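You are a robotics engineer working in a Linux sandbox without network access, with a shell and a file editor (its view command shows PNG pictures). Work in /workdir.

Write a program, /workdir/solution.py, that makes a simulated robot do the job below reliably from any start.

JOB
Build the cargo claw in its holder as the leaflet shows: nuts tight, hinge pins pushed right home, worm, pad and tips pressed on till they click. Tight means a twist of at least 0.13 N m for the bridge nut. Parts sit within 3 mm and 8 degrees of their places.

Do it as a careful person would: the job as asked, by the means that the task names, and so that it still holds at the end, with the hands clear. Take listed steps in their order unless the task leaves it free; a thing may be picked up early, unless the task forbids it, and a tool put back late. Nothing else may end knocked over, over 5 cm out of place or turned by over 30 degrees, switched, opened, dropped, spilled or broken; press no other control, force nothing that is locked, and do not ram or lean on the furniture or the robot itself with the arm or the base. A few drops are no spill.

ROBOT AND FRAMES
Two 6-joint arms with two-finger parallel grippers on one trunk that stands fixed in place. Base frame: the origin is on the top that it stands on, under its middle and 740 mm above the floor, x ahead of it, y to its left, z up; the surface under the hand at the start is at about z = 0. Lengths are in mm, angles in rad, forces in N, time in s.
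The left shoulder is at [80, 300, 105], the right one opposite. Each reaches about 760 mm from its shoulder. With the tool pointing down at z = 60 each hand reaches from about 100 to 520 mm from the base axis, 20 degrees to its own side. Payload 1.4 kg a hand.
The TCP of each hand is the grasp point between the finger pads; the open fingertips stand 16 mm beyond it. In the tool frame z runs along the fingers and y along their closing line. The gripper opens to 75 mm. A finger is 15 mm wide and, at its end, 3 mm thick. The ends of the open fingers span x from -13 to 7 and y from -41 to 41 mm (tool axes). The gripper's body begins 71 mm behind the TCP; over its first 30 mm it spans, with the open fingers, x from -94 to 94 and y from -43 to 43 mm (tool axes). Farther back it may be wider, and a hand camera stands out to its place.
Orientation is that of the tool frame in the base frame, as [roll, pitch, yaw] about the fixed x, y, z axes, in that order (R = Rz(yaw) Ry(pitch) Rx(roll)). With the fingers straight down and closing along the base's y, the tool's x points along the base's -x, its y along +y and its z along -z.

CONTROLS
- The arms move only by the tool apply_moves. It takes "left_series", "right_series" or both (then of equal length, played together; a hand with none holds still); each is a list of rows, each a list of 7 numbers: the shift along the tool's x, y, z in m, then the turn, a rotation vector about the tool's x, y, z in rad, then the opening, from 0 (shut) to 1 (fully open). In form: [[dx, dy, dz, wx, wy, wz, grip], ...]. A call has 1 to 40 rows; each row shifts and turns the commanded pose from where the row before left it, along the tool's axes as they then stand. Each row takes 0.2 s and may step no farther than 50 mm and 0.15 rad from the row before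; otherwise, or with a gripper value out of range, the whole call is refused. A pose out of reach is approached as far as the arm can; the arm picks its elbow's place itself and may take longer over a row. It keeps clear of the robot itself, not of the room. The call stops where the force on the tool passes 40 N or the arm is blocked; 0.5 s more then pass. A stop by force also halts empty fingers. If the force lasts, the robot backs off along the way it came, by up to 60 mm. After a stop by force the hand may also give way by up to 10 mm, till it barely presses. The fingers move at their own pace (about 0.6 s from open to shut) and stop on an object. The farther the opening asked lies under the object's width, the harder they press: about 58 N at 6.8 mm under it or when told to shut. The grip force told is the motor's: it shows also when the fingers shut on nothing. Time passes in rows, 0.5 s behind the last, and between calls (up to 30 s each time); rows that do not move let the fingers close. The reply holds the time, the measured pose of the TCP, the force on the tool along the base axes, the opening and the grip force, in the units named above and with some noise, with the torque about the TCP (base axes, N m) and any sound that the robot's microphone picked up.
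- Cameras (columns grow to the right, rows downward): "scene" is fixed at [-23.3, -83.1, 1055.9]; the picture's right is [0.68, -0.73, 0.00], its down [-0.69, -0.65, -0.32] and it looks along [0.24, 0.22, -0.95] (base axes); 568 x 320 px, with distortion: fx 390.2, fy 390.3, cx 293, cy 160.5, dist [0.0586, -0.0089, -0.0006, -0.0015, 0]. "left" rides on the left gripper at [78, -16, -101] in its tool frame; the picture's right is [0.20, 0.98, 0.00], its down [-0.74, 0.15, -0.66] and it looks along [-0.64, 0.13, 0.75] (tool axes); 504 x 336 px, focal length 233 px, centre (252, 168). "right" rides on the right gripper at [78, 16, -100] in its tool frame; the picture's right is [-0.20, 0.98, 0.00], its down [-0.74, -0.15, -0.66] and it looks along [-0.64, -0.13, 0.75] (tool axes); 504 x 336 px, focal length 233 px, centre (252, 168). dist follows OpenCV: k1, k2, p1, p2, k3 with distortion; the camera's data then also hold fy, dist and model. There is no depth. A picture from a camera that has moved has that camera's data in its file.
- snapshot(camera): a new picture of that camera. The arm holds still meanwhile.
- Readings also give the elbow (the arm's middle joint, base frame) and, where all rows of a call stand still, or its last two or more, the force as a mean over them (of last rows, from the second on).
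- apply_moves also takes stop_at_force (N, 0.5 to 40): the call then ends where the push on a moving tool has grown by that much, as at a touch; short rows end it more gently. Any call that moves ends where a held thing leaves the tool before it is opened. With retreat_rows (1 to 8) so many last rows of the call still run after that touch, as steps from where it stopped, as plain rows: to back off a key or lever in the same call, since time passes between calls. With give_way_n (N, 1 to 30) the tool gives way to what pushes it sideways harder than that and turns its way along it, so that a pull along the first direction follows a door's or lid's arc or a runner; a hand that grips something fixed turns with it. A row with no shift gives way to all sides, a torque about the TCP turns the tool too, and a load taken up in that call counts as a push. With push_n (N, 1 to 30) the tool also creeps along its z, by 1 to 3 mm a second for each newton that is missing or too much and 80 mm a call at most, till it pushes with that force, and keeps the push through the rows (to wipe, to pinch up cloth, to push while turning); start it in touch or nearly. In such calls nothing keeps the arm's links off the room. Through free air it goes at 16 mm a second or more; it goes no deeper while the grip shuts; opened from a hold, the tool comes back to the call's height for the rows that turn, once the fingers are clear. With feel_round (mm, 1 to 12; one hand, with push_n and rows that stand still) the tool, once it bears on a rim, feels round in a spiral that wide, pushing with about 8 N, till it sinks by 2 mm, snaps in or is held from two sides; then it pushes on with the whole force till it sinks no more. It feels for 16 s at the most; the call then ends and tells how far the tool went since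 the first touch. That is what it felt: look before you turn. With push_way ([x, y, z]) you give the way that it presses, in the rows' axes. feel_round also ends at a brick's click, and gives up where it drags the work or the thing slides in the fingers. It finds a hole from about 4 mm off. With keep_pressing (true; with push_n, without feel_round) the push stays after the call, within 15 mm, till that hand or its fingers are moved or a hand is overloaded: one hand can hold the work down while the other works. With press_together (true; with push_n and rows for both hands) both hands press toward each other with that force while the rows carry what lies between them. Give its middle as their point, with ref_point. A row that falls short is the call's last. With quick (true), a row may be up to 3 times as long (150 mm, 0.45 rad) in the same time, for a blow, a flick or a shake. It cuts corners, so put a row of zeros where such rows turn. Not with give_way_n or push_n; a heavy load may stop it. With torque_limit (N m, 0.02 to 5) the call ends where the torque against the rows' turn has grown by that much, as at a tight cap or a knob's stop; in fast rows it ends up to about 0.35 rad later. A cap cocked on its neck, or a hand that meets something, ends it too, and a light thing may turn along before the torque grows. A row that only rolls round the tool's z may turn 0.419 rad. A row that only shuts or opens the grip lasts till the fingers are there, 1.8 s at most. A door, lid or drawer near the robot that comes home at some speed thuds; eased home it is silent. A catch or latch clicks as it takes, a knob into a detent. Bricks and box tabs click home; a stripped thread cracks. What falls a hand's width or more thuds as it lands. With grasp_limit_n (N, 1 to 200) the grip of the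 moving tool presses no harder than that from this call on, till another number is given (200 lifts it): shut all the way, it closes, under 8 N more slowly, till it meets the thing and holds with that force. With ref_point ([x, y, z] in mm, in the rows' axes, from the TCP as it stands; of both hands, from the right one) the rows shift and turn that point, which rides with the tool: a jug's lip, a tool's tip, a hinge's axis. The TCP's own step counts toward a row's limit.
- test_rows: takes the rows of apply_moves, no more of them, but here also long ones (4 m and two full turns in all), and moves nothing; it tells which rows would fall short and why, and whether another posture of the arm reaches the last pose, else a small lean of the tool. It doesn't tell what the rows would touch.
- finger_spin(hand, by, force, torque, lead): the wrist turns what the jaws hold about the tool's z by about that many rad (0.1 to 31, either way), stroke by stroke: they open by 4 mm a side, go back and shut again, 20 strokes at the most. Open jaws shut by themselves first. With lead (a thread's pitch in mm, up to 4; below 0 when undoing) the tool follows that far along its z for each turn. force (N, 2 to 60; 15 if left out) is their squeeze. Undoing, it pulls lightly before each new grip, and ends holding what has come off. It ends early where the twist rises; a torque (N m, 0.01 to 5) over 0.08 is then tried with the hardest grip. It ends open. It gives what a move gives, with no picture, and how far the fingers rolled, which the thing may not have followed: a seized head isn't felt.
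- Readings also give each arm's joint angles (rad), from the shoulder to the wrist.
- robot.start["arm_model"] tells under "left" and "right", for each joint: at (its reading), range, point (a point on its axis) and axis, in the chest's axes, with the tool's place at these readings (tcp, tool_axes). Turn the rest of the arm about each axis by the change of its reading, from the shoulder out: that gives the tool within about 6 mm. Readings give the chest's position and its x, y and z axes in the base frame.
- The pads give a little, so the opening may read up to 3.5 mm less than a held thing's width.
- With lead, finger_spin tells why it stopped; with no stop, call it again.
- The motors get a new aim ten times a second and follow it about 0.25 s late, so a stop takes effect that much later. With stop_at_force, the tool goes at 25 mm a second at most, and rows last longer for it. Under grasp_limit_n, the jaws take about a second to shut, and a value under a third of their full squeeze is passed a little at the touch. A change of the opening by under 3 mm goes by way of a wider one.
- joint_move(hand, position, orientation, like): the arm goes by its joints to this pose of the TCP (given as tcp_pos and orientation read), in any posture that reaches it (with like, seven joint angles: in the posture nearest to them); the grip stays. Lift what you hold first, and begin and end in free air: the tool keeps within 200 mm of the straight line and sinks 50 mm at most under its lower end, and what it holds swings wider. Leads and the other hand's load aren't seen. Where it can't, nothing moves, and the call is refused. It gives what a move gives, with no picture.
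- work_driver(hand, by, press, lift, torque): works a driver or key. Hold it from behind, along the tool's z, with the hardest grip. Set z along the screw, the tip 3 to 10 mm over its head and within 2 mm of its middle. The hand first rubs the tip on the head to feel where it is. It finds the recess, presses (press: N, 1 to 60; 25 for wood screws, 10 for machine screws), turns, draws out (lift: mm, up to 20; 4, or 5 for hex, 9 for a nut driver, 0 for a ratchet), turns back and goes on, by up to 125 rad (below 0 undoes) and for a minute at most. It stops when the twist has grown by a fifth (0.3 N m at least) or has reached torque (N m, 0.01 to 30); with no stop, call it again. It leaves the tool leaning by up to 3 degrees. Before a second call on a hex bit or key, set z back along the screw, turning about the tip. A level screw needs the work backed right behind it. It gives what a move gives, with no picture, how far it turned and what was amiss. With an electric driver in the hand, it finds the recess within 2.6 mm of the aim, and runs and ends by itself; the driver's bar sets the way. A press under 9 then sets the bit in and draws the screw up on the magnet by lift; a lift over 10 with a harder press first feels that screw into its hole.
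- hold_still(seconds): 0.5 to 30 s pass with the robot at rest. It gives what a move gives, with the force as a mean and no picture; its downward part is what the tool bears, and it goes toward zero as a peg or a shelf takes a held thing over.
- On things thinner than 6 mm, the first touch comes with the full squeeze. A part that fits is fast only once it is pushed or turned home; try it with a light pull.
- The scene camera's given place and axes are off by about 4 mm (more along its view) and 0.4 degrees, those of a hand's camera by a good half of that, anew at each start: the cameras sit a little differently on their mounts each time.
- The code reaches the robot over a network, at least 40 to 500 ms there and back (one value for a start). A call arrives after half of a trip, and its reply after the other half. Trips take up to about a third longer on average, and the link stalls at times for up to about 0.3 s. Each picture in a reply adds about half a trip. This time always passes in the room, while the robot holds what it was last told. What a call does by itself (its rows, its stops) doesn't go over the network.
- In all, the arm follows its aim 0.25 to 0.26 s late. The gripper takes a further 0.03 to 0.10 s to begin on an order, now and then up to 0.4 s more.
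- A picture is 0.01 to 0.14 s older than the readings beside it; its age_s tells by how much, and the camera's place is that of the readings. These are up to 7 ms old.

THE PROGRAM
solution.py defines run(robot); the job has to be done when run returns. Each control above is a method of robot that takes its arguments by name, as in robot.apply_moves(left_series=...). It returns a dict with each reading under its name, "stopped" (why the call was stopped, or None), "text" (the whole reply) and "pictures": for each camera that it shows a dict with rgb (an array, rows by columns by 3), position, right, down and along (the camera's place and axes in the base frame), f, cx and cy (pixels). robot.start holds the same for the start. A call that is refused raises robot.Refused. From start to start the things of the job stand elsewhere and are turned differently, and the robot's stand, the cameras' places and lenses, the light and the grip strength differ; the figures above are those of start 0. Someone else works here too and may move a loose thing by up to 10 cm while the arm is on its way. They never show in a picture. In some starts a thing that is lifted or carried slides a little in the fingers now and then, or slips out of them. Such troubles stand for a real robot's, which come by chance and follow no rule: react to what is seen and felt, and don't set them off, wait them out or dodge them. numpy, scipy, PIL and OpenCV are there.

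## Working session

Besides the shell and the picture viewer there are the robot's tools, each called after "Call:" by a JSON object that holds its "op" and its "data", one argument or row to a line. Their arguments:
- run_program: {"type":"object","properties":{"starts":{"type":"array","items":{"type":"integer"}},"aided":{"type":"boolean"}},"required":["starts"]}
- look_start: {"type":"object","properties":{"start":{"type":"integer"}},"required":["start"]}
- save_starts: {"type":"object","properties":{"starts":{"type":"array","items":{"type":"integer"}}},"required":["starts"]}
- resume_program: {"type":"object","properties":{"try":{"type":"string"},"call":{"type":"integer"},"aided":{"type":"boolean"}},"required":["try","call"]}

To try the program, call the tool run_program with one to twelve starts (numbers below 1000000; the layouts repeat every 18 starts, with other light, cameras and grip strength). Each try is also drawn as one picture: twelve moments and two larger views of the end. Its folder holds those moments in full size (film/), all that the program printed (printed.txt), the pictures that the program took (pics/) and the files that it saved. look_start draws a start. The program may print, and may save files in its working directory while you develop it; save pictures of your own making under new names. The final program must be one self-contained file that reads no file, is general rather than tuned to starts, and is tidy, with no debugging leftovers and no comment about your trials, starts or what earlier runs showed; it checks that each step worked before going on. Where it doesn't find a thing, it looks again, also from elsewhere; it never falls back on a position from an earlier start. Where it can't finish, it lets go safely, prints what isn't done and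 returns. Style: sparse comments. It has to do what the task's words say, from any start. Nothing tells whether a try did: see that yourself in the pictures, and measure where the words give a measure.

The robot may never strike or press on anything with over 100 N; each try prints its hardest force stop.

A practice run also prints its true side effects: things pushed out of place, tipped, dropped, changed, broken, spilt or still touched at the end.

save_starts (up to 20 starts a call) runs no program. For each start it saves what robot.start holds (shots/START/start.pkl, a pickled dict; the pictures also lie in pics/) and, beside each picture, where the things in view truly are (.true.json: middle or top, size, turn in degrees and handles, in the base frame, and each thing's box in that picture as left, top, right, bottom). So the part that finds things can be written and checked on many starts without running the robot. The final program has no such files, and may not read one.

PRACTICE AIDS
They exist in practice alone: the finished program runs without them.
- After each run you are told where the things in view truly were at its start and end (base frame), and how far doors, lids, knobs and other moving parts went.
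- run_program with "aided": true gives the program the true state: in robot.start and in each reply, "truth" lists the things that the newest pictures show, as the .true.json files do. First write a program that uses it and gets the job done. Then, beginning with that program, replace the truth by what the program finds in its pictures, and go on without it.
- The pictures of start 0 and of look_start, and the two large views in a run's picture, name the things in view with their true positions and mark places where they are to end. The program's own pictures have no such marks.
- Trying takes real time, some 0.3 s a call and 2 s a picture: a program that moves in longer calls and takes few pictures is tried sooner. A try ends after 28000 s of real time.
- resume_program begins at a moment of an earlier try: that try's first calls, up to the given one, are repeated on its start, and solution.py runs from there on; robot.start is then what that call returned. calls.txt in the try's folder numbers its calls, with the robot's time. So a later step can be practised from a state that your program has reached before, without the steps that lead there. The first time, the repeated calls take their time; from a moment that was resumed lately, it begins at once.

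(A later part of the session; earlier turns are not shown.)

```bash
cd /workdir && cat src/i_plan.py src/k_job.py
```

```text
# ---------------------------------------------------------------- choosing grips

Ledge = namedtuple("Ledge", "depth room centre")
Stance = namedtuple("Stance", "cost turn out")
Move = namedtuple("Move", "cost arm part seat hold width out put")
NO_MOVE = Move(np.inf, *[None] * 7)
WIDE, LOOSE, HOVER = 14, 4, 10


class Seat:
    """Where the hand leaves a part: its pose on a parent, the ledges that it may catch on (how far short of home,
    the room to either side and the middle of that room), the forces to press it home with, how far it then sinks
    by itself, how far short of home a stop means that it jams, how far short it may seem when it is home,
    and the play that it has there. The gate is the first narrow ledge."""

    def __init__(self, kind, parent, T, ledges=(), presses=(5,), clicks=False, sinks=0, jams=np.inf, slack=2.2,
                 way=-UP, nose=(0, 0, 0), turns=None, play=spread([0.3, 0.3, 0.15], 0.4)):
        self.kind, self.parent, self.T, self.part = kind, parent, T, None
        self.ledges = [Ledge(depth, np.array([x, y], float), np.r_[centre or 0, 0]) for depth, x, y, *centre in ledges]
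        self.gate = next((ledge for ledge in self.ledges if ledge.room.min() < 2), None)
        self.entry = ledges[0][0] if ledges else 0
        self.presses, self.clicks, self.sinks, self.jams, self.slack, self.play = presses, clicks, sinks, jams, slack, play
        self.own_axes, self.nose = np.vstack([np.eye(3)[np.equal(way, 0)], way]), np.array(nose, float)
        self.turns = kind.turns if turns is None else turns

    def pose(self):
        return self.parent.pose() @ self.T if self.parent else self.T

    def axes(self):
        """Two directions across the part's way, and that way."""
        return self.own_axes @ self.pose()[:3, :3].T

    def way(self):
        return self.axes()[2]


class Planner(Bench):
    """Chooses arms, grips and the order of like parts."""

    def ease(self, arm, terrain, poses, points, least=0.07):
        """A cost for each tool pose that grows near the joints' ends and near obstacles."""
        tilt, cant = np.degrees([np.arccos(np.clip(-poses[:, 2, 2], -1, 1)), np.arcsin(np.minimum(abs(poses[:, 2, 1]), 1))])
        cost, ok = np.full(len(poses), np.inf), np.flatnonzero((tilt < 68) & (cant < 42))
        Q = arm.joints_for(poses[ok])
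        room = arm.link.room(Q)
        ok, Q, room = ok[room > least], Q[room > least], room[room > least]
        awkward = 0.5 * Q[:, 4] ** 2 + np.maximum(tilt[ok] - 46, 0) / 5 + np.maximum(cant[ok] - 7, 0) / 6
        clear = terrain.around(arm, Q, points)
        cost[ok] = np.where(clear > 0, 0.12 / room + 3.5 / np.maximum(clear, 1) + awkward, np.inf)
        return cost

    def stances(self, arm, terrain, kind, W, turns, grips, opening, lift, least=0.07):
        """For each grip, the best way to stand at a part at W, to move it by lift, and to leave it."""
        poses = (W @ turns @ grips[:, None]).reshape(-1, 4, 4)
        points, body = hand_points(opening)[::2], apply(W, kind.shape.V)
        cost = self.ease(arm, terrain, poses, points, least)
        for share in (1, 0.5):
            ok = np.isfinite(cost)
            cost[ok] = np.maximum(cost[ok], 0.6 * self.ease(arm, terrain, moved(poses[ok], share * lift), points, least))
        leaving, outs = np.full(len(poses), np.inf), np.zeros((len(poses), 3))
        # Only on an upright part, held from above, can the jaws leave in another way than straight back.
        plain = np.outer((grips[:, 2, 2] < -0.6) & (abs(grips[:, 2, 1]) < 0.15), (W @ turns)[:, 2, 2] > 0.98).ravel()
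        for slant in (0, 0.5, 1, 2):
            ok = np.flatnonzero(np.isfinite(cost) & (leaving > 0.4 + slant / 2) & (plain | (slant == 1)))
            ways = (1 - slant) * UP - slant * poses[ok, :3, 2]
            ways /= norm(ways, axis=1)[:, None]
            tip = np.einsum("nij,nj->ni", apply(poses[ok], points), ways).min(1)
            out = ways * ((ways @ body.T).max(1) - tip + 9)[:, None]
            effort = np.max([self.ease(arm, terrain, moved(poses[ok], share * out), points, least) for share in (0.3, 0.65, 1)], 0)
            effort = 0.3 * effort + slant / 2 + norm(out, axis=1) / 200
            better = effort < leaving[ok]
            leaving[ok[better]], outs[ok[better]] = effort[better], out[better]
        # The robot keeps the hand away from the arm's own shoulder, which is wider than the foot below it.
        X = apply(poses, HAND_BODY[::3])
        near = (norm(X[..., :2] - arm.link.base[:2], axis=2) + np.clip(90 - X[..., 2], 0, 25)).min(1)
        cost += leaving + np.interp(near, [88, 100, 110, 130], [12, 4, 0.7, 0], left=np.inf)
        for name, T, penalty in self.shunned:
            if name == arm.name:
                cost[(abs(poses - T)[:, :3] < [0.15, 0.15, 0.15, 8]).all((1, 2))] += penalty
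        cost, outs = cost.reshape(len(grips), -1), outs.reshape(len(grips), -1, 3)
        return [Stance(cost[g, k], turns[k], outs[g, k]) for g, k in enumerate(cost.argmin(1))]

    def lift(self, part):
        return UP * (HOVER + 22 if part.kind is FINGER else 22) if part.exit is None else part.exit

    def moves(self, parts, seats, ghosts=()):
        """The best move of each part to each seat, with room left for parts in the seats called ghosts."""
        kind, best = seats[0].kind, {}
        for arm in self.hands:
            plain = self.terrain(arm)
            for width in np.unique(kind.widths):
                grips, costs = kind.grips[kind.widths == width], kind.costs[kind.widths == width]
                picks = [self.stances(arm, self.terrain(arm, part) if part in self.things else plain, kind, part.pose(),
                                      kind.turns, grips, width + WIDE, self.lift(part)) for part in parts]
                used = np.flatnonzero(np.isfinite([[stance.cost for stance in pick] for pick in picks]).any(0))
                for seat in seats if len(used) else ():
                    others = [(kind, other.pose()) for other in ghosts if other is not seat]
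                    puts = self.stances(arm, self.terrain(arm, None, others) if others else plain, kind, seat.pose(), seat.turns,
                                        grips[used], width + LOOSE, -seat.way() * (seat.entry + HOVER))
                    for (part, pick), (g, put) in itertools.product(zip(parts, picks), zip(used, puts)):
                        cost = costs[g] + pick[g].cost + 1.5 * put.cost + 0.3 * (arm is not self.active)
                        if cost < best.get((part, seat), NO_MOVE).cost:
                            best[part, seat] = Move(cost, arm, part, seat, pick[g].turn @ grips[g], width, pick[g].out,
                                                    seat.pose() @ put.turn @ grips[g])
        return {pair: best.get(pair, NO_MOVE) for pair in itertools.product(parts, seats)}

    def next_pair(self, parts, seats):
        """Shares out the parts among the seats; returns the pair that would be hardest to do last."""
        cost = {pair: min(move.cost, 40) for pair, move in self.moves(parts, seats, seats).items()}
        shares = [list(zip(chosen, order)) for chosen in itertools.combinations(parts, min(len(parts), len(seats)))
                  for order in itertools.permutations(seats, len(chosen))]
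        log("  costs", np.array([[cost[p, s] for s in seats] for p in parts]).round(1).tolist())  #dev
        return max(min(shares, key=lambda pairs: sum(cost[pair] ** 2 for pair in pairs)), key=cost.get)

    def allowed(self, move):
        """Asks the robot's own guard about both ends of a move."""
        self.use(move.arm)
        for T, away in ((move.part.pose() @ move.hold, 0), (move.put, -move.seat.way() * (move.seat.entry + HOVER))):
            if not move.arm.admits(moved(T, away)):
                self.shunned.append((move.arm.name, T, np.inf))
                return False
        return True

    def plan(self, part, seat):
        """The best move of a part to a seat that the robot allows."""
        for _ in range(10):
            move = self.moves([part], [seat])[part, seat]
            if move is NO_MOVE or self.allowed(move):
                return move
        return NO_MOVE

    def spots(self, kind, rest, askew=False):
        """For a few places on bare table, the roomiest and handiest first, a seat for each heading of a part
        in the pose rest. If askew, the part may also be let go with a small tilt."""
        taken = np.vstack([apply(thing.pose(), thing.shape.V)[::3, :2] for thing in self.things if not thing.parent])
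        plate = apply(self.holder.pose(), surface(HOLDER.shape.solids[:1], 20))[:, :2]
        cells = CELLS[::2, ::2][(self.table & (CELLS[..., 0] > 110) & (CELLS[..., 0] < NEAR - 30))[::2, ::2]]
        room = norm(cells[:, None, :2] - np.vstack([taken, plate]), axis=2).min(1) - kind.radius
        reach = np.array([norm(cells - arm.link.base, axis=1) for arm in self.hands])
        worth = np.where((room > 22) & (reach.min(0) > 170), np.minimum(room, 60) - reach.max(0) / 5, -np.inf)
        rest, turns = moved(rest, -apply(rest, kind.middle) * [1, 1, 0]), kind.turns
        if askew and kind not in (FINGER, PIN):
            tilts = [turn_y(-15), turn_y(15)] + [turn_x(-15), turn_x(15)] * (kind.period > 90)
            turns = np.array([*turns, *(inv(rest) @ resting(rest @ turn @ tilt, kind.shape.V) for turn in turns for tilt in tilts)])
        headings = np.arange(0, kind.period if rest[2, 2] > 0.99 else 360, 30)
        for _ in range(8):
            if np.isfinite(worth.max()):
                spot = cells[worth.argmax()]
                worth[norm(cells - spot, axis=1) < 90] = -np.inf
                yield [Seat(kind, None, shift(*spot) @ turn_z(heading) @ rest, turns=turns) for heading in headings]

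    def relay(self, part, spots, seats, fair):
        """The move to the best of some stops on the way to any of some seats, with the cost of both legs."""
        best = np.inf, None
        for k, stops in enumerate(spots):
            first = self.moves([part], stops)
            stops = [stop for stop in stops if first[part, stop].cost < best[0]]
            probes = [Thing(Belief(), part.kind, stop.pose(), 0) for stop in stops]
            second = self.moves(probes, seats) if stops else {}
            costs = [(first[part, stop].cost + min(second[probe, seat].cost for seat in seats), stop)
                     for stop, probe in zip(stops, probes)]
            best = min([best, *costs], key=lambda pair: pair[0])
            log("  relay", np.round([c for c, _ in costs], 1))  #dev
            if best[0] < fair + 3 * k:
                break
        move = self.plan(part, best[1]) if best[1] else NO_MOVE
        return move if move is NO_MOVE else move._replace(cost=best[0])

    def next_move(self, part, seat):
        """The move of a part to its seat, or first to a handier place. A fallen part is stood up first, if it can be,
        and for that it may have to be laid on its side."""
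        kind, move = part.kind, self.plan(part, seat)
        fallen = not kind.stands(part.pose())
        if fallen or move.cost > 9:
            detour = self.relay(part, self.spots(kind, kind.upright, fallen), [seat], 22 if fallen else 8)
            move = detour if detour.cost < move.cost + 15 * fallen else move
        if fallen and move is NO_MOVE:
            stands = next(self.spots(kind, kind.upright, True), None)
            move = self.relay(part, self.spots(kind, kind.side, True), stands, 35) if stands else move
        return move
# ---------------------------------------------------------------- the job

NUT_HOME, PITCH, TIGHT, STROKE = 88.2, 0.8, 0.25, 8
SNAP = (6.5, 10.5, 15, 20)
TIME_ALLOWED = 3600


def pokes():
    """Tool poses in which the jaws' tips are foremost along x, at the origin, as far up as a pin's head goes."""
    points = hand_points(2)
    for lean, cant, heading in itertools.product(range(0, 41, 10), (0, -15, 15), range(0, 360, 30)):
        T = shift(z=-0.5) @ turn_x(cant) @ turn_y(-lean) @ pointing(heading, 0) @ shift(-1, 0, -15)
        X = apply(T, points)
        x, y, z = max(X[(X[:, 2] < 8) & (abs(X[:, 1]) < 7)], key=lambda point: point[0] - 0.02 * point[2])
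        if z < 3:
            yield moved(T, (-x, -y / 2, 0))


POKES = np.array(list(pokes()))


class Job(Handler):
    def __init__(self, robot):
        super().__init__(robot)
        self.shunned, self.lost = [], {}

    def find(self, kind):
        if len(self.all(kind)) < kind.count:
            self.recover(kind, self.lost.get(kind.name, self.holder.centre()))
        if not self.loose(kind):
            raise Setback(f"no {kind.name} was found")
        return self.loose(kind)

    def transfer(self, move):
        log("MOVE %.0f" % self.robot.clock, move.seat.kind.name, move.arm.name, "%.1f" % move.cost, move.part.centre().round(), "->", move.seat.pose()[:3, 3].round(), "lean %.0f" % angle(move.hold[:3, 2], -UP), apply(move.hold, PINCH), move.out)  #dev
        # A stance that fails stays on this list.
        self.shunned.append((move.arm.name, move.part.pose() @ move.hold, 6))
        self.pick(move)
        self.shunned[-1] = move.arm.name, move.put, 2
        self.place(move.arm, move.seat)
        self.shunned.pop()

    def put_down(self, arm):
        """Stands the held part on bare table, or else lays it there."""
        self.check_grip(arm)
        part, terrain = arm.held, self.terrain(arm)
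        cost = lambda spot: self.stance_for(arm, spot, terrain).cost + norm(spot.T[:3, 3] - arm.tool()[:3, 3]) / 100
        as_held = resting(turn_y(180), self.load_points(arm, arm.width + LOOSE)) @ part.local()
        for rest, askew in ((part.kind.upright, False), (part.kind.upright, True), (part.kind.side, True), (moved(as_held, 4 * UP), False)):
            spots = [(cost(spot), spot) for spots in self.spots(part.kind, rest, askew) for spot in spots]
            least, spot = min(spots, key=lambda pair: pair[0], default=(np.inf, None))
            if np.isfinite(least):
                return self.place(arm, spot)
        raise Setback(f"there is no place for the {part.kind.name}")

    def free_hands(self):
        for arm in self.arms:
            if arm.refuge is not None:
                arm.relax()
                if not arm.held and arm.squeeze > 5:
                    arm.wait(3, max(arm.width, NUT.widths[0]) + 8)
                self.leave(arm, 35)
            if arm.held:
                self.put_down(arm)

    def attempt(self, step, tries):
        """Repeats a step until it succeeds, with free hands for each new try."""
        for _ in range(tries):
            try:
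                self.free_hands()
                return step()
            except (Setback, self.robot.Refused) as setback:
                log("SETBACK %.0f" % self.robot.clock, setback)  #dev
                trouble = str(setback)
            if max(arm.clock for arm in self.arms) > TIME_ALLOWED:
                break
        raise Setback(trouble)

    def fill_one(self, seats):
        empty = [seat for seat in seats if not seat.part]
        if not empty:
            return
        parts = self.find(seats[0].kind)
        for part, seat in itertools.product(parts, empty):
            *aside, short = self.offset(part, seat)
            if norm(aside) < 4 and -seat.sinks - 4 < short < seat.entry + 2:
                part.exit = -seat.way() * (seat.entry + HOVER - short)
        part, seat = self.next_pair(parts, empty) if len(empty) > 1 else (parts[0], empty[0])
        for _ in range(3):
            move = self.next_move(part, seat)
            if move is NO_MOVE:
                self.forget(part)
                raise Setback(f"the {part.kind.name} cannot be reached")
            self.transfer(move)
            if seat.part or part not in self.things:
                return

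    def fill(self, seats):
        for _ in range(len(seats) + 6):
            self.attempt(lambda: self.fill_one(seats), 8)
            checkpoint(self)  #dev
            if all(seat.part for seat in seats):
                return [seat.part for seat in seats]
        raise Setback(f"the {seats[0].kind.name} cannot be brought to its place")

    def measure_pins(self, pins):
        """Looks from above how far the pins are in. One that is not there is forgotten."""
        readings, absences = dict.fromkeys(pins, 0), dict.fromkeys(pins, 0)
        for pin in pins:
            pin.put(self.holder, pin.seat.T @ shift(-1.5), spread([4, 0.4, 0.4], [4, 3, 3]))
        for view in self.views_round(np.mean([pin.centre() for pin in pins], 0), (220, 230, 250, 230, 280)):
            for pin in pins:
                if view.sees(pin) and 50 < angle(pin.centre() - view.arm.camera()[0][:3, 3], pin.seat.way()) < 130:
                    fit = view.measure(pin, 0.68)
                    readings[pin] += fit.good
                    absences[pin] += fit.shown > 0.4 and fit.tinted < 0.3
            show(view, FITS)  #dev
            if min(readings.values()) > 1:
                break
        log("PINS %.0f" % self.robot.clock, list(readings.values()), np.array([self.offset(pin, pin.seat)[2] for pin in pins]), [tell(self, pin) for pin in pins])  #dev
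        for pin in pins:
            if absences[pin] > 1 and not readings[pin]:
                self.forget(pin)

    def poke(self, pin):
        """Pushes a pin home by the end of its head, with the tips of the jaws."""
        seat, way = pin.seat, pin.seat.way()
        end = moved(seat.pose(), apply(pin.pose(), (-PIN_HEAD, 0, 0)) - seat.pose()[:3, 3] - 5 * way)
        choices = []
        for arm in self.hands:
            terrain, poses = self.terrain(arm), end @ POKES
            cost = np.max([self.ease(arm, terrain, moved(poses, UP * rise), hand_points(2)[::2]) for rise in (0, 12, 25)], 0)
            cost += self.ease(arm, self.terrain(arm, pin), moved(poses, 8 * way), hand_points(2)[::2])
            choices += [(c + 0.7 * (arm is not self.active), arm, T) for c, T in zip(cost, poses) if np.isfinite(c)]
        for _, arm, T in sorted(choices, key=lambda choice: choice[0])[:8]:
            self.use(arm)
            if arm.admits(T):
                break
        else:
            raise Setback("the pin's head cannot be reached")
        log("POKE %.0f" % self.robot.clock, arm.name, "%.1f" % _, T[:3, 2], T[:3, 0])  #dev
        tip, goal = apply(inv(T) @ end, (0, 0, 0)), inv(self.holder.pose()) @ T
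        self.travel(arm, arm.joints_for(moved(T, 25 * UP)), 2)
        self.gauge(View(arm, self.things))
        T = self.holder.pose() @ goal
        arm.refuge = moved(T, 25 * UP)
        self.go(arm, 35, arm.refuge, T, rest=2)
        arm.settle(T, tip, leeway(way, 1.5, 2.5, 4, 4))
        log("  poking", arm.error(T, tip)[:3], arm.force)  #dev
        arm.advance(way, tip, 7 + max(self.offset(pin, seat)[2], 0))
        log("  poking", arm.error(T, tip)[:3], arm.force)  #dev
        arm.push(4 * way, tip)
        log("  poking", arm.error(T, tip)[:3], arm.force)  #dev
        arm.rock(4 * way, 0.5 * seat.axes()[:2], tip)
        log("  poking", arm.error(T, tip)[:3], arm.force)  #dev
        arm.relax()
        self.go(arm, 35, T)
        self.leave(arm)

    def fit_pins(self, seats):
        """Puts the pins in, and goes over those that are seen to stand out."""
        unsure = seats
        for count in range(7):
            self.fill(seats)
            pins = [seat.part for seat in unsure]
            self.attempt(lambda: self.measure_pins(pins), 3)
            short = {seat: self.offset(seat.part, seat)[2] if seat.part else np.inf for seat in unsure}
            unsure = [seat for seat in unsure if short[seat] > (0.6, 1.2, 1.2, 1.6, 1.6, 2, 2)[count]]
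            if not unsure:
                return
            for seat in filter(lambda seat: seat.part, unsure):
                with contextlib.suppress(Setback):
                    if short[seat] > (9, 2.5)[count % 2]:
                        self.unseat(seat.part, seat.part.pose())
                    else:
                        self.attempt(lambda: self.poke(seat.part), 2)
        raise Setback("a pin does not go home")

    def widest_sweep(self, nut):
        """The move that takes hold of a nut on its stud, and the turns that the hand can make from there."""
        turns, choices = frame(spin(2, rad(np.arange(0, -720, -STROKE)))), []
        points, home = hand_points(NUT.widths[0] + 10)[::2], moved(nut.pose(), UP * (NUT_HOME - nut.local()[2, 3]))
        for arm in self.hands:
            terrain = self.terrain(arm, nut)
            for grip, cost in zip(NUT.grips[NUT.costs < 4], NUT.costs[NUT.costs < 4]):
                ease = np.max([self.ease(arm, terrain, moved(home @ turns @ grip, UP * rise), points) for rise in (0, 25)], 0)
                for _, run in itertools.groupby(range(len(turns)), lambda k: ease[k] < 3):
                    run = list(run)[1:-1]
                    if len(run) > 4 and ease[run[0]] < 3:
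                        move = Move(30 / len(run) + cost + ease[run].mean() / 2, arm, nut, None, turns[run[0]] @ grip, NUT.widths[0], 20 * UP, None)
                        choices.append((move, turns[:len(run)]))
        if not choices:
            raise Setback("the nut cannot be reached")
        return min(choices, key=lambda choice: choice[0].cost)

    def stroke(self, arm, poses, free):
        """Turns a gripped nut through tool poses, after so many free steps one by one until it is tight.
        Returns the number of steps made."""
        reached = int(np.clip(free, 0, len(poses) - 1))
        if reached and not arm.sweep(poses[:reached + 1], -2.5 * UP, PINCH):
            return int(np.argmin([norm(rotvec(arm.tool()[:3, :3].T @ T[:3, :3])) for T in poses]))
        while reached < len(poses) - 1 and arm.moment[2] < TIGHT and arm.width > NUT.widths[0] - 4:
            reached += 1
            arm.sweep(poses[reached:reached + 1], -2.5 * UP, PINCH)
            log("  twisted", reached, arm.moment)  #dev
        return reached

    def tighten(self, nut):
        """Screws a nut down, stroke by stroke, until the twist shows it to be tight."""
        move, turns = self.widest_sweep(nut)
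        arm, opening = move.arm, move.width + 10
        log("TIGHTEN %.0f" % self.robot.clock, arm.name, "lean %.0f" % angle(move.hold[:3, 2], -UP), STROKE * len(turns))  #dev
        self.approach(move, opening)
        for count in range(3600 // (STROKE * len(turns))):
            left = nut.origin[2, 3] - NUT_HOME
            free = (left - 0.1) / PITCH * 360 / STROKE
            arm.shut(30 if free > len(turns) else 200)
            if abs(arm.width - move.width + 1) > 3:
                raise Setback("the jaws missed the nut")
            reached = self.stroke(arm, nut.pose() @ turns @ move.hold, free)
            tight = arm.moment[2] > TIGHT
            log("  stroke %.0f" % self.robot.clock, "%.2f" % left, reached, arm.moment, arm.force, arm.width, arm.squeeze, tell(self, nut))  #dev
            nut.origin = moved(nut.origin, -UP * min(PITCH * STROKE * reached / 360, left))
            if tight:
                arm.relax()
            arm.wait(2, opening)
            if tight:
                arm.refuge = moved(arm.tool(), move.out)
                self.leave(arm)
                view = View(arm, self.things)  #dev
                log("  tight", tell(self, nut))  #dev
                if left > 1.5:
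                    raise Setback("the nut binds before it is down")
                return
            arm.sweep(nut.pose() @ turns[reached::-1] @ move.hold, 0 * UP, PINCH)
            if count % 4 == 0:
                self.gauge(View(arm, self.things))
            arm.settle(nut.pose() @ move.hold, PINCH, leeway(UP, 1.8, 1.6, 3, 8), 2)
        raise Setback("the nut does not get tight")

    def build(self):
        """Does the leaflet's steps, and yields the name of each as it is done."""
        holder, snug = self.holder, spread(0.15, [0.2, 0.2, 0.01])
        servo, = self.fill([Seat(SERVO, holder, shift(z=26.65), [(8, 0.75, 0.9)], (3,), sinks=12, jams=1.5,
                                 play=spread([0.4, 0.45, 0.1], [0.15, 0.15, 0.7]))])
        yield "servo"
        worm, = self.fill([Seat(WORM, servo, shift(z=37.5), [(6.5, 1.3, 1.3)], SNAP, True, play=snug)])
        yield "worm"
        self.fill([Seat(BUSH, worm, shift(z=21.4), [(10.6, 1.3, 1.3)], play=snug)])
        yield "bush"
        bridge, = self.fill([Seat(BRIDGE, holder, shift(z=77), [(21.65, 1.3, 1.3), (7.1, 3, 3)], (5, 9), jams=1.5)])
        yield "bridge"
        for nut in self.fill([Seat(NUT, holder, shift(x, 0, 93), [(5.65, 1.3, 1.3)], play=snug) for x in (-STUD, STUD)]):
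            self.attempt(lambda: self.tighten(nut), 4)
        yield "nuts"
        self.fill([Seat(PAD, bridge, shift(z=11.65), [(6.35, 1.3, 1.3)], SNAP, True, play=snug)])
        yield "pad"
        hinge = adjoint(shift(z=HINGE[2] - 51.6))
        play = hinge @ spread([0.5, 0.25, 0.15], [0.4, 1.3, 0.6]) @ hinge.T
        ledges = [(45.5, 3.5, 4, 1.2), (28.5, 3, 3, 1.2), (22, 3, 0.7, 1.2), (5.9, 1, 3)]
        fingers = self.fill([Seat(FINGER, holder, clevis @ shift(HINGE[0], 0, 51.6), ledges, (3,), play=play)
                             for clevis in CLEVISES])
        yield "fingers"
        rolls = np.array([turn @ turn_x(deg) for turn in PIN.turns for deg in (0, -4, 4, -6.5, 6.5)])
        self.fit_pins([Seat(PIN, holder, clevis @ shift(HINGE[0], -12.9, HINGE[2]) @ turn_z(90), [(23.2, 1.4, 1.2), (16.3, 3, 3)],
                            (5, 10), jams=-7, slack=4.5, way=(1, 0, 0), nose=(23.2, 0, 0), turns=rolls, play=spread(0.4, [3, 2, 2]))
                       for clevis in CLEVISES])
        yield "pins"
        self.fill([Seat(TIP, finger, shift(4.9, 0, 89.8), [(11.2, 1, 1)], SNAP, True) for finger in fingers])
        yield "tips"

    def finish(self):
        """Lets go of whatever is held, and takes the hands away."""
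        try:
            self.attempt(lambda: self.use(None), 4)
        except Setback as trouble:
            print("The hands could not be cleared:", trouble)


def run(robot):
    job, left = Job(robot), ["servo", "worm", "bush", "bridge", "nuts", "pad", "fingers", "pins", "tips"]
    try:
        job.wake()
        job.attempt(job.survey, 3)
        for step in job.build():
            left.remove(step)
        print("The claw is built.")
    except Setback as trouble:
        print(f"Stopped: {trouble}. Not done: {', '.join(left)}.")
    job.finish()
```

```bash
cd /workdir && cat src/j_hand.py
```

```text
# ---------------------------------------------------------------- picking and placing

GAP, OVER = 2.5, 5
AIMS = np.moveaxis(np.mgrid[-6:6.1:0.25, -6:6.1:0.25], 0, -1)


def passing(offsets, room):
    """The chance that a nose so far off its line gets past a ledge."""
    return 1 / (1 + norm(offsets / room, axis=-1) ** 6)


class Handler(Planner):
    """Takes parts up and brings them into their seats."""

    def go(self, arm, speed, *goals, rest=1):
        """Moves along straight lines through true tool poses."""
        path = np.vstack([arm.line(b, a) for a, b in zip((arm.tool(), *goals), goals)])
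        if arm.link.room(path).min() < -0.03 or not arm.follow(path, speed, None, rest):
            raise Setback("the hand did not get through")

    def leave(self, arm, speed=50):
        """Goes back out of a tight place, the way that the hand came."""
        refuge, arm.refuge = arm.refuge, None
        if refuge is not None:
            reachable = arm.link.room(arm.line(refuge)).min() > -0.03
            self.go(arm, speed, refuge if reachable else arm.tool() @ shift(z=-25), rest=2)

    def in_jaws(self, part, cov):
        """Turns a covariance about the pinch, in the tool's axes, into one of the held part."""
        A = adjoint(inv(part.local()) @ shift(*PINCH))
        cov = A @ cov @ A.T
        if part.kind.round:
            cov[5] = cov[:, 5] = 0
        return cov

    def slide(self, part, mm, deg):
        """Covariance of a slide between the jaws, which goes mostly downward."""
        down = np.r_[part.parent.tool()[2, :3] * [1, 0, 1], 0, 0, 0] * mm
        return self.in_jaws(part, spread([0.6 * mm, 0.1 * mm, 0.6 * mm], [0.2 * deg, deg, 0.2 * deg]) + np.outer(down, down))

    def unsure_grip(self, part):
        """Covariance of a part just grasped; the camera tells least along its line of sight."""
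        ray = unit(PINCH - part.parent.lens[:3, 3])
        ray = np.r_[ray * [1, 0, 1] * 0.75 / np.clip(-part.parent.tool()[2, :3] @ ray, 0.3, 0.68), 0, 0, 0]
        return self.in_jaws(part, spread([0.5, 0.22, 0.5], [0.6, 1, 0.6]) + np.outer(ray, ray))

    def forget(self, part):
        self.lost[part.kind.name] = part.centre()
        if part.seat:
            part.seat.part = None
        if part in self.things:
            self.things.remove(part)

    def check_grip(self, arm):
        if arm.held and arm.width < arm.held.width - 5.5:
            part, arm.held = arm.held, None
            self.forget(part)
            raise Setback(f"the {part.kind.name} slipped out")

    def gauge(self, view, parent=None):
        """Measures the holder, and a part in it that the next one goes onto."""
        if view.sees(self.holder, 1):
            view.take_bearings(self.holder)
        if parent not in (None, self.holder) and view.sees(parent, 1):
            self.belief.loosen(parent.block, parent.seat.play / 12)
            fit, slack = view.measure(parent, surprise=3.5), 16 * parent.seat.play
            if not fit.good and (wide := view.fit(parent, slack)).alike and wide.score > max(0.55, fit.score + 0.1):
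                log("    parent moved", wide.change * [1, 1, 1, 57, 57, 57], "%.2f %.2f" % (fit.score, wide.score))  #dev
                self.belief.loosen(parent.block, slack)
                view.take(wide)

    def sight(self, arm, seat=None, pressed=False):
        """Measures the held part, which may have slid, and what its seat belongs to. False if the part is amiss."""
        self.check_grip(arm)
        view, part, tries = View(arm, self.things), arm.held, []
        if seat:
            self.gauge(view, seat.parent)
        for handicap, mm, deg in ((0, 0.05, 1.2 if pressed else 0.2), (0.1, 2, 5), (0.14, 5, 12)):
            cov = self.slide(part, mm, deg)
            fit = view.fit(part, cov)
            rise = part.pose()[2, :3] @ (apply(twist(fit.change), part.middle) - part.middle)
            handicap += 0.03 * max(fit.surprise - 2.5, 0) + 0.1 * (rise > 1.5 and not pressed)
            tries.append((fit.score * fit.alike - handicap, cov, fit))
            hidden = tries[0][2].shown < 0.65 * part.shown
            if hidden or tries[-1][0] > part.score - 0.08:
                break
        _, cov, fit = max(tries, key=lambda one: one[0])
        fit.good = fit.score > 0.4 and (fit.alike or fit.surprise < 3 and fit.count > 15)
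        if fit.good:
            self.belief.loosen(part.block, cov)
            view.take(fit)
            part.score, part.shown = fit.score, part.shown or fit.shown
        show(view, [(part, fit)] + FITS)  #dev
        if fit is not tries[0][2]: log("    slid", fit.good, fit.change * [1, 1, 1, 57, 57, 57], [round(t[2].score, 2) for t in tries])  #dev
        if hidden: log("    hidden %.2f %.2f" % (fit.shown, part.shown))  #dev
        return fit.good or hidden

    def approach(self, move, opening):
        """Brings the open jaws round a part."""
        arm, part = move.arm, move.part
        goal, planned = lambda: part.pose() @ move.hold, part.centre()
        self.travel(arm, arm.joints_for(moved(goal(), move.out)), opening)
        doubt = part.seat.play / 12 if part.seat else lying(part.kind, part.pose(), 1, 1.5)
        self.belief.loosen(part.block, doubt)
        view = self.look(arm)
        fit = view.measure(part, surprise=8) if part in self.things else None
        if fit: show(view, [(part, fit)])  #dev
        if not part.seat and not (fit and fit.good):
            self.forget(part)
            raise Setback(f"the {part.kind.name} is not where it was")
        arm.refuge = moved(goal(), move.out)
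        way = arm.line(goal(), arm.refuge)
        if norm(part.centre() - planned) > 8 or not self.terrain(arm, part).around(arm, way, hand_points(opening - 2)[::2]).all():
            arm.refuge = None
            raise Setback(f"the {part.kind.name} has to be reached another way")
        self.go(arm, 45, arm.refuge, moved(goal(), unit(move.out)), rest=2)
        view = View(arm, self.things)
        self.gauge(view)
        self.belief.loosen(part.block, doubt / 4)
        fit = view.measure(part, surprise=9)
        show(view, [(part, fit)])  #dev
        if not fit.good and not part.seat:
            raise Setback(f"the {part.kind.name} was lost from sight")
        weight = leeway(UP, 1.7, 1.5, 2, 6 if part.kind.round else 2.5)
        arm.settle(goal(), PINCH, weight, 4)
        if norm(weight @ arm.error(goal(), PINCH)) > 3:
            raise Setback(f"the jaws did not get round the {part.kind.name}")

    def grasp(self, move):
        arm, part, opening = move.arm, move.part, move.width + WIDE
        self.approach(move, opening)
        error = untwist(inv(arm.tool() @ shift(*PINCH)) @ part.pose() @ move.hold @ shift(*PINCH))
        log("  closing", error * [1, 1, 1, 57, 57, 57], tell(self, part))  #dev
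        arm.shut()
        log("  closed", arm.width, arm.squeeze, arm.force)  #dev
        if not -5 < arm.width - move.width < 2:
            arm.wait(3, max(opening, arm.width + WIDE))
            raise Setback(f"the jaws missed the {part.kind.name}")
        part.grip = shift(*PINCH) @ twist(error * [1, 0, 1, 0, 1, 0]) @ shift(*-PINCH) @ inv(move.hold)
        part.width, part.hold = move.width, move.hold
        arm.held, arm.refuge = part, moved(arm.tool(), self.lift(part))
        self.regard(arm)

    def regard(self, arm):
        """Starts afresh from the pose in which the held part was grasped."""
        part = arm.held
        part.put(arm, part.grip, 1e-8 * np.eye(6))
        part.score, part.shown, part.exit = 0.65, 0, None
        self.belief.loosen(part.block, self.unsure_grip(part))

    def pick(self, move):
        self.grasp(move)
        self.leave(move.arm, 45)
        self.sight(move.arm)

    def target(self, part, seat, turn, back, aside=(0, 0)):
        """The tool's pose that has the held part so far back from its seat, and so far off its line."""
        return moved(seat.pose() @ turn, np.r_[aside, -back] @ seat.axes()) @ inv(part.local())

    def offset(self, part, seat):
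        """How far the part's nose is off its line, in two directions, and how far it has yet to go."""
        return seat.axes() @ (apply(part.pose(), seat.nose) - apply(seat.pose(), seat.nose)) * [1, 1, -1]

    def offset_change(self, part, seat):
        """The change of that offset per change of the belief."""
        W, G = part.place()
        return (seat.axes() * [[1], [1], [-1]]) @ np.c_[np.eye(3), -skew(apply(W, seat.nose))] @ (G - seat.parent.place()[1])

    def stance_for(self, arm, seat, terrain):
        """The stance at a seat for the held part; a grip that is only a little off the planned one may count as that."""
        part, hold = arm.held, inv(arm.held.local())
        off = untwist(inv(hold) @ part.hold)
        holds = np.array([hold, hold @ twist(off / max(1, norm(off[:3]) / 3, norm(off[3:]) / 0.06))])
        exact, near = self.stances(arm, terrain, part.kind, seat.pose(), seat.turns, holds, part.width + LOOSE - 2,
                                   -seat.way() * (seat.entry + HOVER), 0.02)
        return exact if np.isfinite(exact.cost) else near

    def carry(self, arm, seat):
        """Brings the held part before its seat. Returns the stance for it."""
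        part, terrain = arm.held, self.terrain(arm)
        stance = self.stance_for(arm, seat, terrain)
        if np.isinf(stance.cost):
            raise Setback(f"the {part.kind.name} cannot be seated as it is held")
        backs = seat.entry + HOVER + np.arange(0, 50, 5)
        Q = arm.joints_for(np.array([self.target(part, seat, stance.turn, back) for back in backs]))
        Q = Q[np.cumprod(arm.link.room(Q) > 0.01) > 0]
        clear = terrain.around(arm, Q, self.load_points(arm, arm.width))
        k = np.argmax(np.minimum(clear, 10) * np.cumprod(terrain.around(arm, Q, hand_points(arm.width)) > 0))
        log("  carry", "%.1f" % stance.cost, Q[k], backs[k], clear[k], stance.out)  #dev
        self.travel(arm, Q[k])
        if not self.sight(arm, seat) and not self.sight(arm, seat) and seat.parent:
            part.suspect = True
            raise Setback(f"the {part.kind.name} cannot be made out in the hand")
        arm.refuge = self.target(part, seat, stance.turn, backs[k])
        return stance

    def chances(self, part, seat, room, misses):
        """For each of the aims, how likely it is to get the nose past a ledge that it has missed at some offsets."""
        H = self.offset_change(part, seat)[:2]
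        doubt = H @ self.belief.P @ H.T + 0.6 ** 2 * np.eye(2)
        hole = (1 + ((AIMS @ inv(doubt)) * AIMS).sum(-1) / 3) ** -2.5
        for miss in misses:
            hole *= 1 - 0.9 * passing(AIMS - miss, room)
        chance = cv2.filter2D(hole, -1, passing(AIMS, room), borderType=cv2.BORDER_CONSTANT)
        return chance * np.exp(-(AIMS ** 2).sum(-1) / 40)

    def align(self, arm, seat, turn, ledge, misses):
        """Holds the nose just short of a ledge, where it has a good chance to pass. False if it stays far off."""
        part, nose = arm.held, apply(arm.held.local(), seat.nose)
        weight = leeway(seat.way(), 1, 1.2, 1.3, 6 if part.kind.round else 1)
        weight[:3, :3] = seat.axes() / np.r_[np.clip(ledge.room / 2.5, 0.35, 1), 1.2][:, None]
        for k in range(7):
            if k in (1 if misses else 0, 4):
                self.sight(arm, seat)
            chance, offset = self.chances(part, seat, ledge.room, [miss - ledge.centre for miss in misses]), self.offset(part, seat)
            aim, off = AIMS.reshape(-1, 2)[chance.argmax()] + ledge.centre, norm(AIMS + ledge.centre - offset[:2], axis=2)
            goal = self.target(part, seat, turn, ledge.depth + GAP, aim)
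            log("    align", offset, aim, "%.2f" % (chance.flat[off.argmin()] / chance.max()), np.degrees(arm.error(goal, nose)[3:]), arm.force)  #dev
            ready = abs(offset[2] - ledge.depth - GAP) < 1.5 + 0.15 * k and norm((weight @ arm.error(goal, nose))[3:]) < 1.1 + 0.2 * k
            if ready and chance.flat[off.argmin()] > (0.88 - 0.04 * k) * chance.max():
                return True
            arm.nudge(goal, nose, weight)
        return norm(self.offset(part, seat)[:2] - aim) < 4

    def press(self, arm, seat, turn, ledge, vigour):
        """Moves the held part on until it clicks, bears on something or is deep enough to sink by itself.
        Returns the offset at which its nose came to the ledge."""
        part, efforts = arm.held, [(force, rocking) for force in seat.presses for rocking in (False, True)]
        nose, start = apply(part.local(), seat.nose), self.offset(part, seat)
        step = max(start[2] - ledge.depth, 0) + OVER
        free = arm.advance(seat.way(), nose, step) > step - 2.5
        touch = (2 * start + self.offset(part, seat)) / 3
        for _ in range(16):
            self.check_grip(arm)
            offset = self.offset(part, seat)
            log("  pressed", free, offset, arm.force, arm.clicked)  #dev
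            if self.taken(arm, seat) or offset[2] < -7:
                break
            if free and offset[2] > 1.5:
                step = min(offset[2] + (not seat.sinks), 9)
                centre = next((ahead.centre for ahead in seat.ledges if ahead.depth < offset[2]), 0)
                aside = np.where((ledge.room < 2) & (offset[2] < ledge.depth), offset[:2], centre)
                self.go(arm, 25, self.target(part, seat, turn, offset[2] - step, aside))
                free = offset[2] - self.offset(part, seat)[2] > step - 2
                continue
            inside = seat.gate.depth - offset[2]
            fitting = [(force, rocking) for force, rocking in efforts if
                       (inside > 4 and offset[2] > seat.jams if rocking else inside > 1.5 or force == seat.presses[0])]
            if not fitting:
                break
            force, rocking = fitting[0]
            if rocking:
                log("  rock", force)  #dev
                arm.rock(0.8 * force * seat.way(), 2.5 * seat.axes()[:2], nose)
            else:
                arm.push(force * vigour ** (inside > 1.5) * seat.way(), nose)
            free = offset[2] - self.offset(part, seat)[2] > 1.5
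            if not free:
                efforts.remove(fitting[0])
        return touch[:2]

    def taken(self, arm, seat):
        """Whether the seat has clicked, or the part is where it sinks by itself."""
        return arm.clicked if seat.clicks else seat.sinks and self.offset(arm.held, seat)[2] < 1.5

    def bearing(self, part, seat):
        """Works out which ledge has stopped the nose, and learns from that. Returns None if it passed them all."""
        H, accounts, room = self.offset_change(part, seat), [], np.array([5.0, 5.0])
        for ledge in [*seat.ledges, None]:
            mean, sd = np.array([0, 0, ledge.depth if ledge else -seat.sinks]), np.r_[np.hypot(room / 2, 0.35), 0.5]
            doubt, gap = H @ self.belief.P @ H.T + np.diag(sd ** 2), mean - self.offset(part, seat)
            accounts.append((gap @ np.linalg.solve(doubt, gap) + np.log(np.linalg.det(doubt)), ledge, mean, sd))
            room = np.minimum(room, ledge.room + abs(ledge.centre) if ledge else 0)
        misfit, ledge, mean, sd = min(accounts, key=lambda account: account[0])
        sd *= max(1, misfit / 20)
        log("  bearing", self.offset(part, seat), np.sqrt(np.diag(H @ self.belief.P @ H.T)), np.round([a[0] for a in accounts], 1), tell(self, part))  #dev
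        for k in [0, 1] * (ledge is not seat.ledges[0]) + [2] * bool(ledge):
            self.belief.learn(H[k], mean[k] - self.offset(part, seat)[k], sd[k])
        log("  learnt", self.offset(part, seat))  #dev
        return ledge

    def insert(self, arm, seat, turn):
        """Gets the held part into its seat, by sight and by what each touch tells."""
        part, arm.clicked, misses = arm.held, False, defaultdict(list)
        for vigour in (1, 1.25, 1.45):
            ledge, start = seat.gate, arm.refuge
            if ledge is not seat.ledges[0]:
                start = self.target(part, seat, turn, seat.entry + GAP + 2, ledge.centre)
                self.go(arm, 35, start)
                arm.settle(start, apply(part.local(), seat.nose), leeway(seat.way(), 1.2, 3, 2, 2))
            self.go(arm, 35, start, self.target(part, seat, turn, ledge.depth + GAP + 0.5, ledge.centre), rest=2)
            for count in range(6):
                if not self.align(arm, seat, turn, ledge, misses[ledge.depth]):
                    break
                log("  aligned %.0f" % self.robot.clock, len(misses[ledge.depth]), self.offset(part, seat), tell(self, part))  #dev
                touch = self.press(arm, seat, turn, ledge, vigour)
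                if self.taken(arm, seat):
                    return
                before = self.offset(part, seat)
                self.sight(arm, seat, True)
                stop, offset = self.bearing(part, seat), self.offset(part, seat)
                if arm.clicked if seat.clicks else not stop and offset[2] < seat.slack + 0.3 * count:
                    return
                stop = stop or (ledge if seat.clicks else Ledge(offset[2], np.array([3.0, 3.0]), np.zeros(2)))
                misses[stop.depth].append(touch + (offset - before)[:2] if stop is ledge else offset[:2])
                ledge = stop
            arm.relax()
            self.go(arm, 30, arm.refuge, rest=0)
            arm.sync(arm.aim)
            self.belief.loosen(part.block, self.unsure_grip(part))
            self.sight(arm, seat, True)
        part.suspect = True
        raise Setback(f"the {part.kind.name} does not go in")

    def set_down(self, arm, seat, turn):
        part = arm.held
        goal, foot = self.target(part, seat, turn, 4), apply(part.local(), part.middle)
        self.go(arm, 35, arm.refuge, goal)
        arm.settle(goal, foot, leeway(UP, 5, 2, 1.5, 8))
        for _ in range(3):
            step = max(apply(arm.tool(), self.load_points(arm, arm.width))[:, 2].min() - TABLE, 0) + 4
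            if arm.advance(-UP, foot, step) < step - 2:
                break
        log("  down", self.offset(part, seat), arm.force)  #dev

    def unseat(self, part, T):
        """Counts a part that stands short of its seat, at T, as loose again."""
        part.put(None, T, spread(1, 1))
        part.seat.part, part.seat = None, None

    def check_seated(self, view, part, clicked):
        seat = part.seat
        way = np.r_[part.pose()[:3, :3].T @ seat.way(), 0, 0, 0]
        home, short = view.fit(part), view.fit(part, np.outer(way, way) * 6 ** 2)
        log("  check", "%.2f %.2f %.1f" % (home.score, short.score, -short.change @ way))  #dev
        seen_short = short.alike and -short.change @ way > seat.slack and short.score > max(home.score + 0.12, 0.5)
        if not clicked if seat.clicks else seen_short:
            self.unseat(part, part.pose() @ twist(short.change))
            raise Setback(f"the {part.kind.name} is not home")

    def release(self, arm, seat, stance):
        """Lets go of a part that is in its seat or on the table, and looks whether it stays."""
        part, kind = arm.held, seat.kind
        arm.relax()
        if seat.clicks and not arm.clicked:
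            arm.push(seat.presses[-1] * seat.way(), apply(part.local(), seat.nose))
            arm.relax()
        W = part.pose()
        arm.wait(2, part.width + LOOSE)
        arm.held, arm.refuge = None, moved(arm.tool(), stance.out)
        if seat.parent:
            part.put(seat.parent, moved(seat.T, -seat.sinks * UP), seat.play)
            seat.part, part.seat = part, seat
        elif kind.stands(seat.T):
            W = kind.stood(W)
            part.put(None, W, lying(kind, W, 3, 4))
        else:
            part.put(None, W, spread(3, 4))
            part.suspect = True
        self.leave(arm)
        view = View(arm, self.things)
        self.gauge(view)
        if seat.parent:
            self.check_seated(view, part, arm.clicked)
        fit = view.measure(part, surprise=3.5 if seat.parent else 6)
        show(view, FITS[::-1])  #dev
        log("  released %.0f" % self.robot.clock, part.kind.name, fit.good, self.belief.x[part.block] * [1, 1, 1, 57, 57, 57], tell(self, part))  #dev
        if not seat.parent and (part.suspect or not fit.good):
            self.forget(part)

    def place(self, arm, seat):
        stance = self.carry(arm, seat)
        if seat.parent:
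            self.insert(arm, seat, stance.turn)
        else:
            self.set_down(arm, seat, stance.turn)
        self.release(arm, seat, stance)
```

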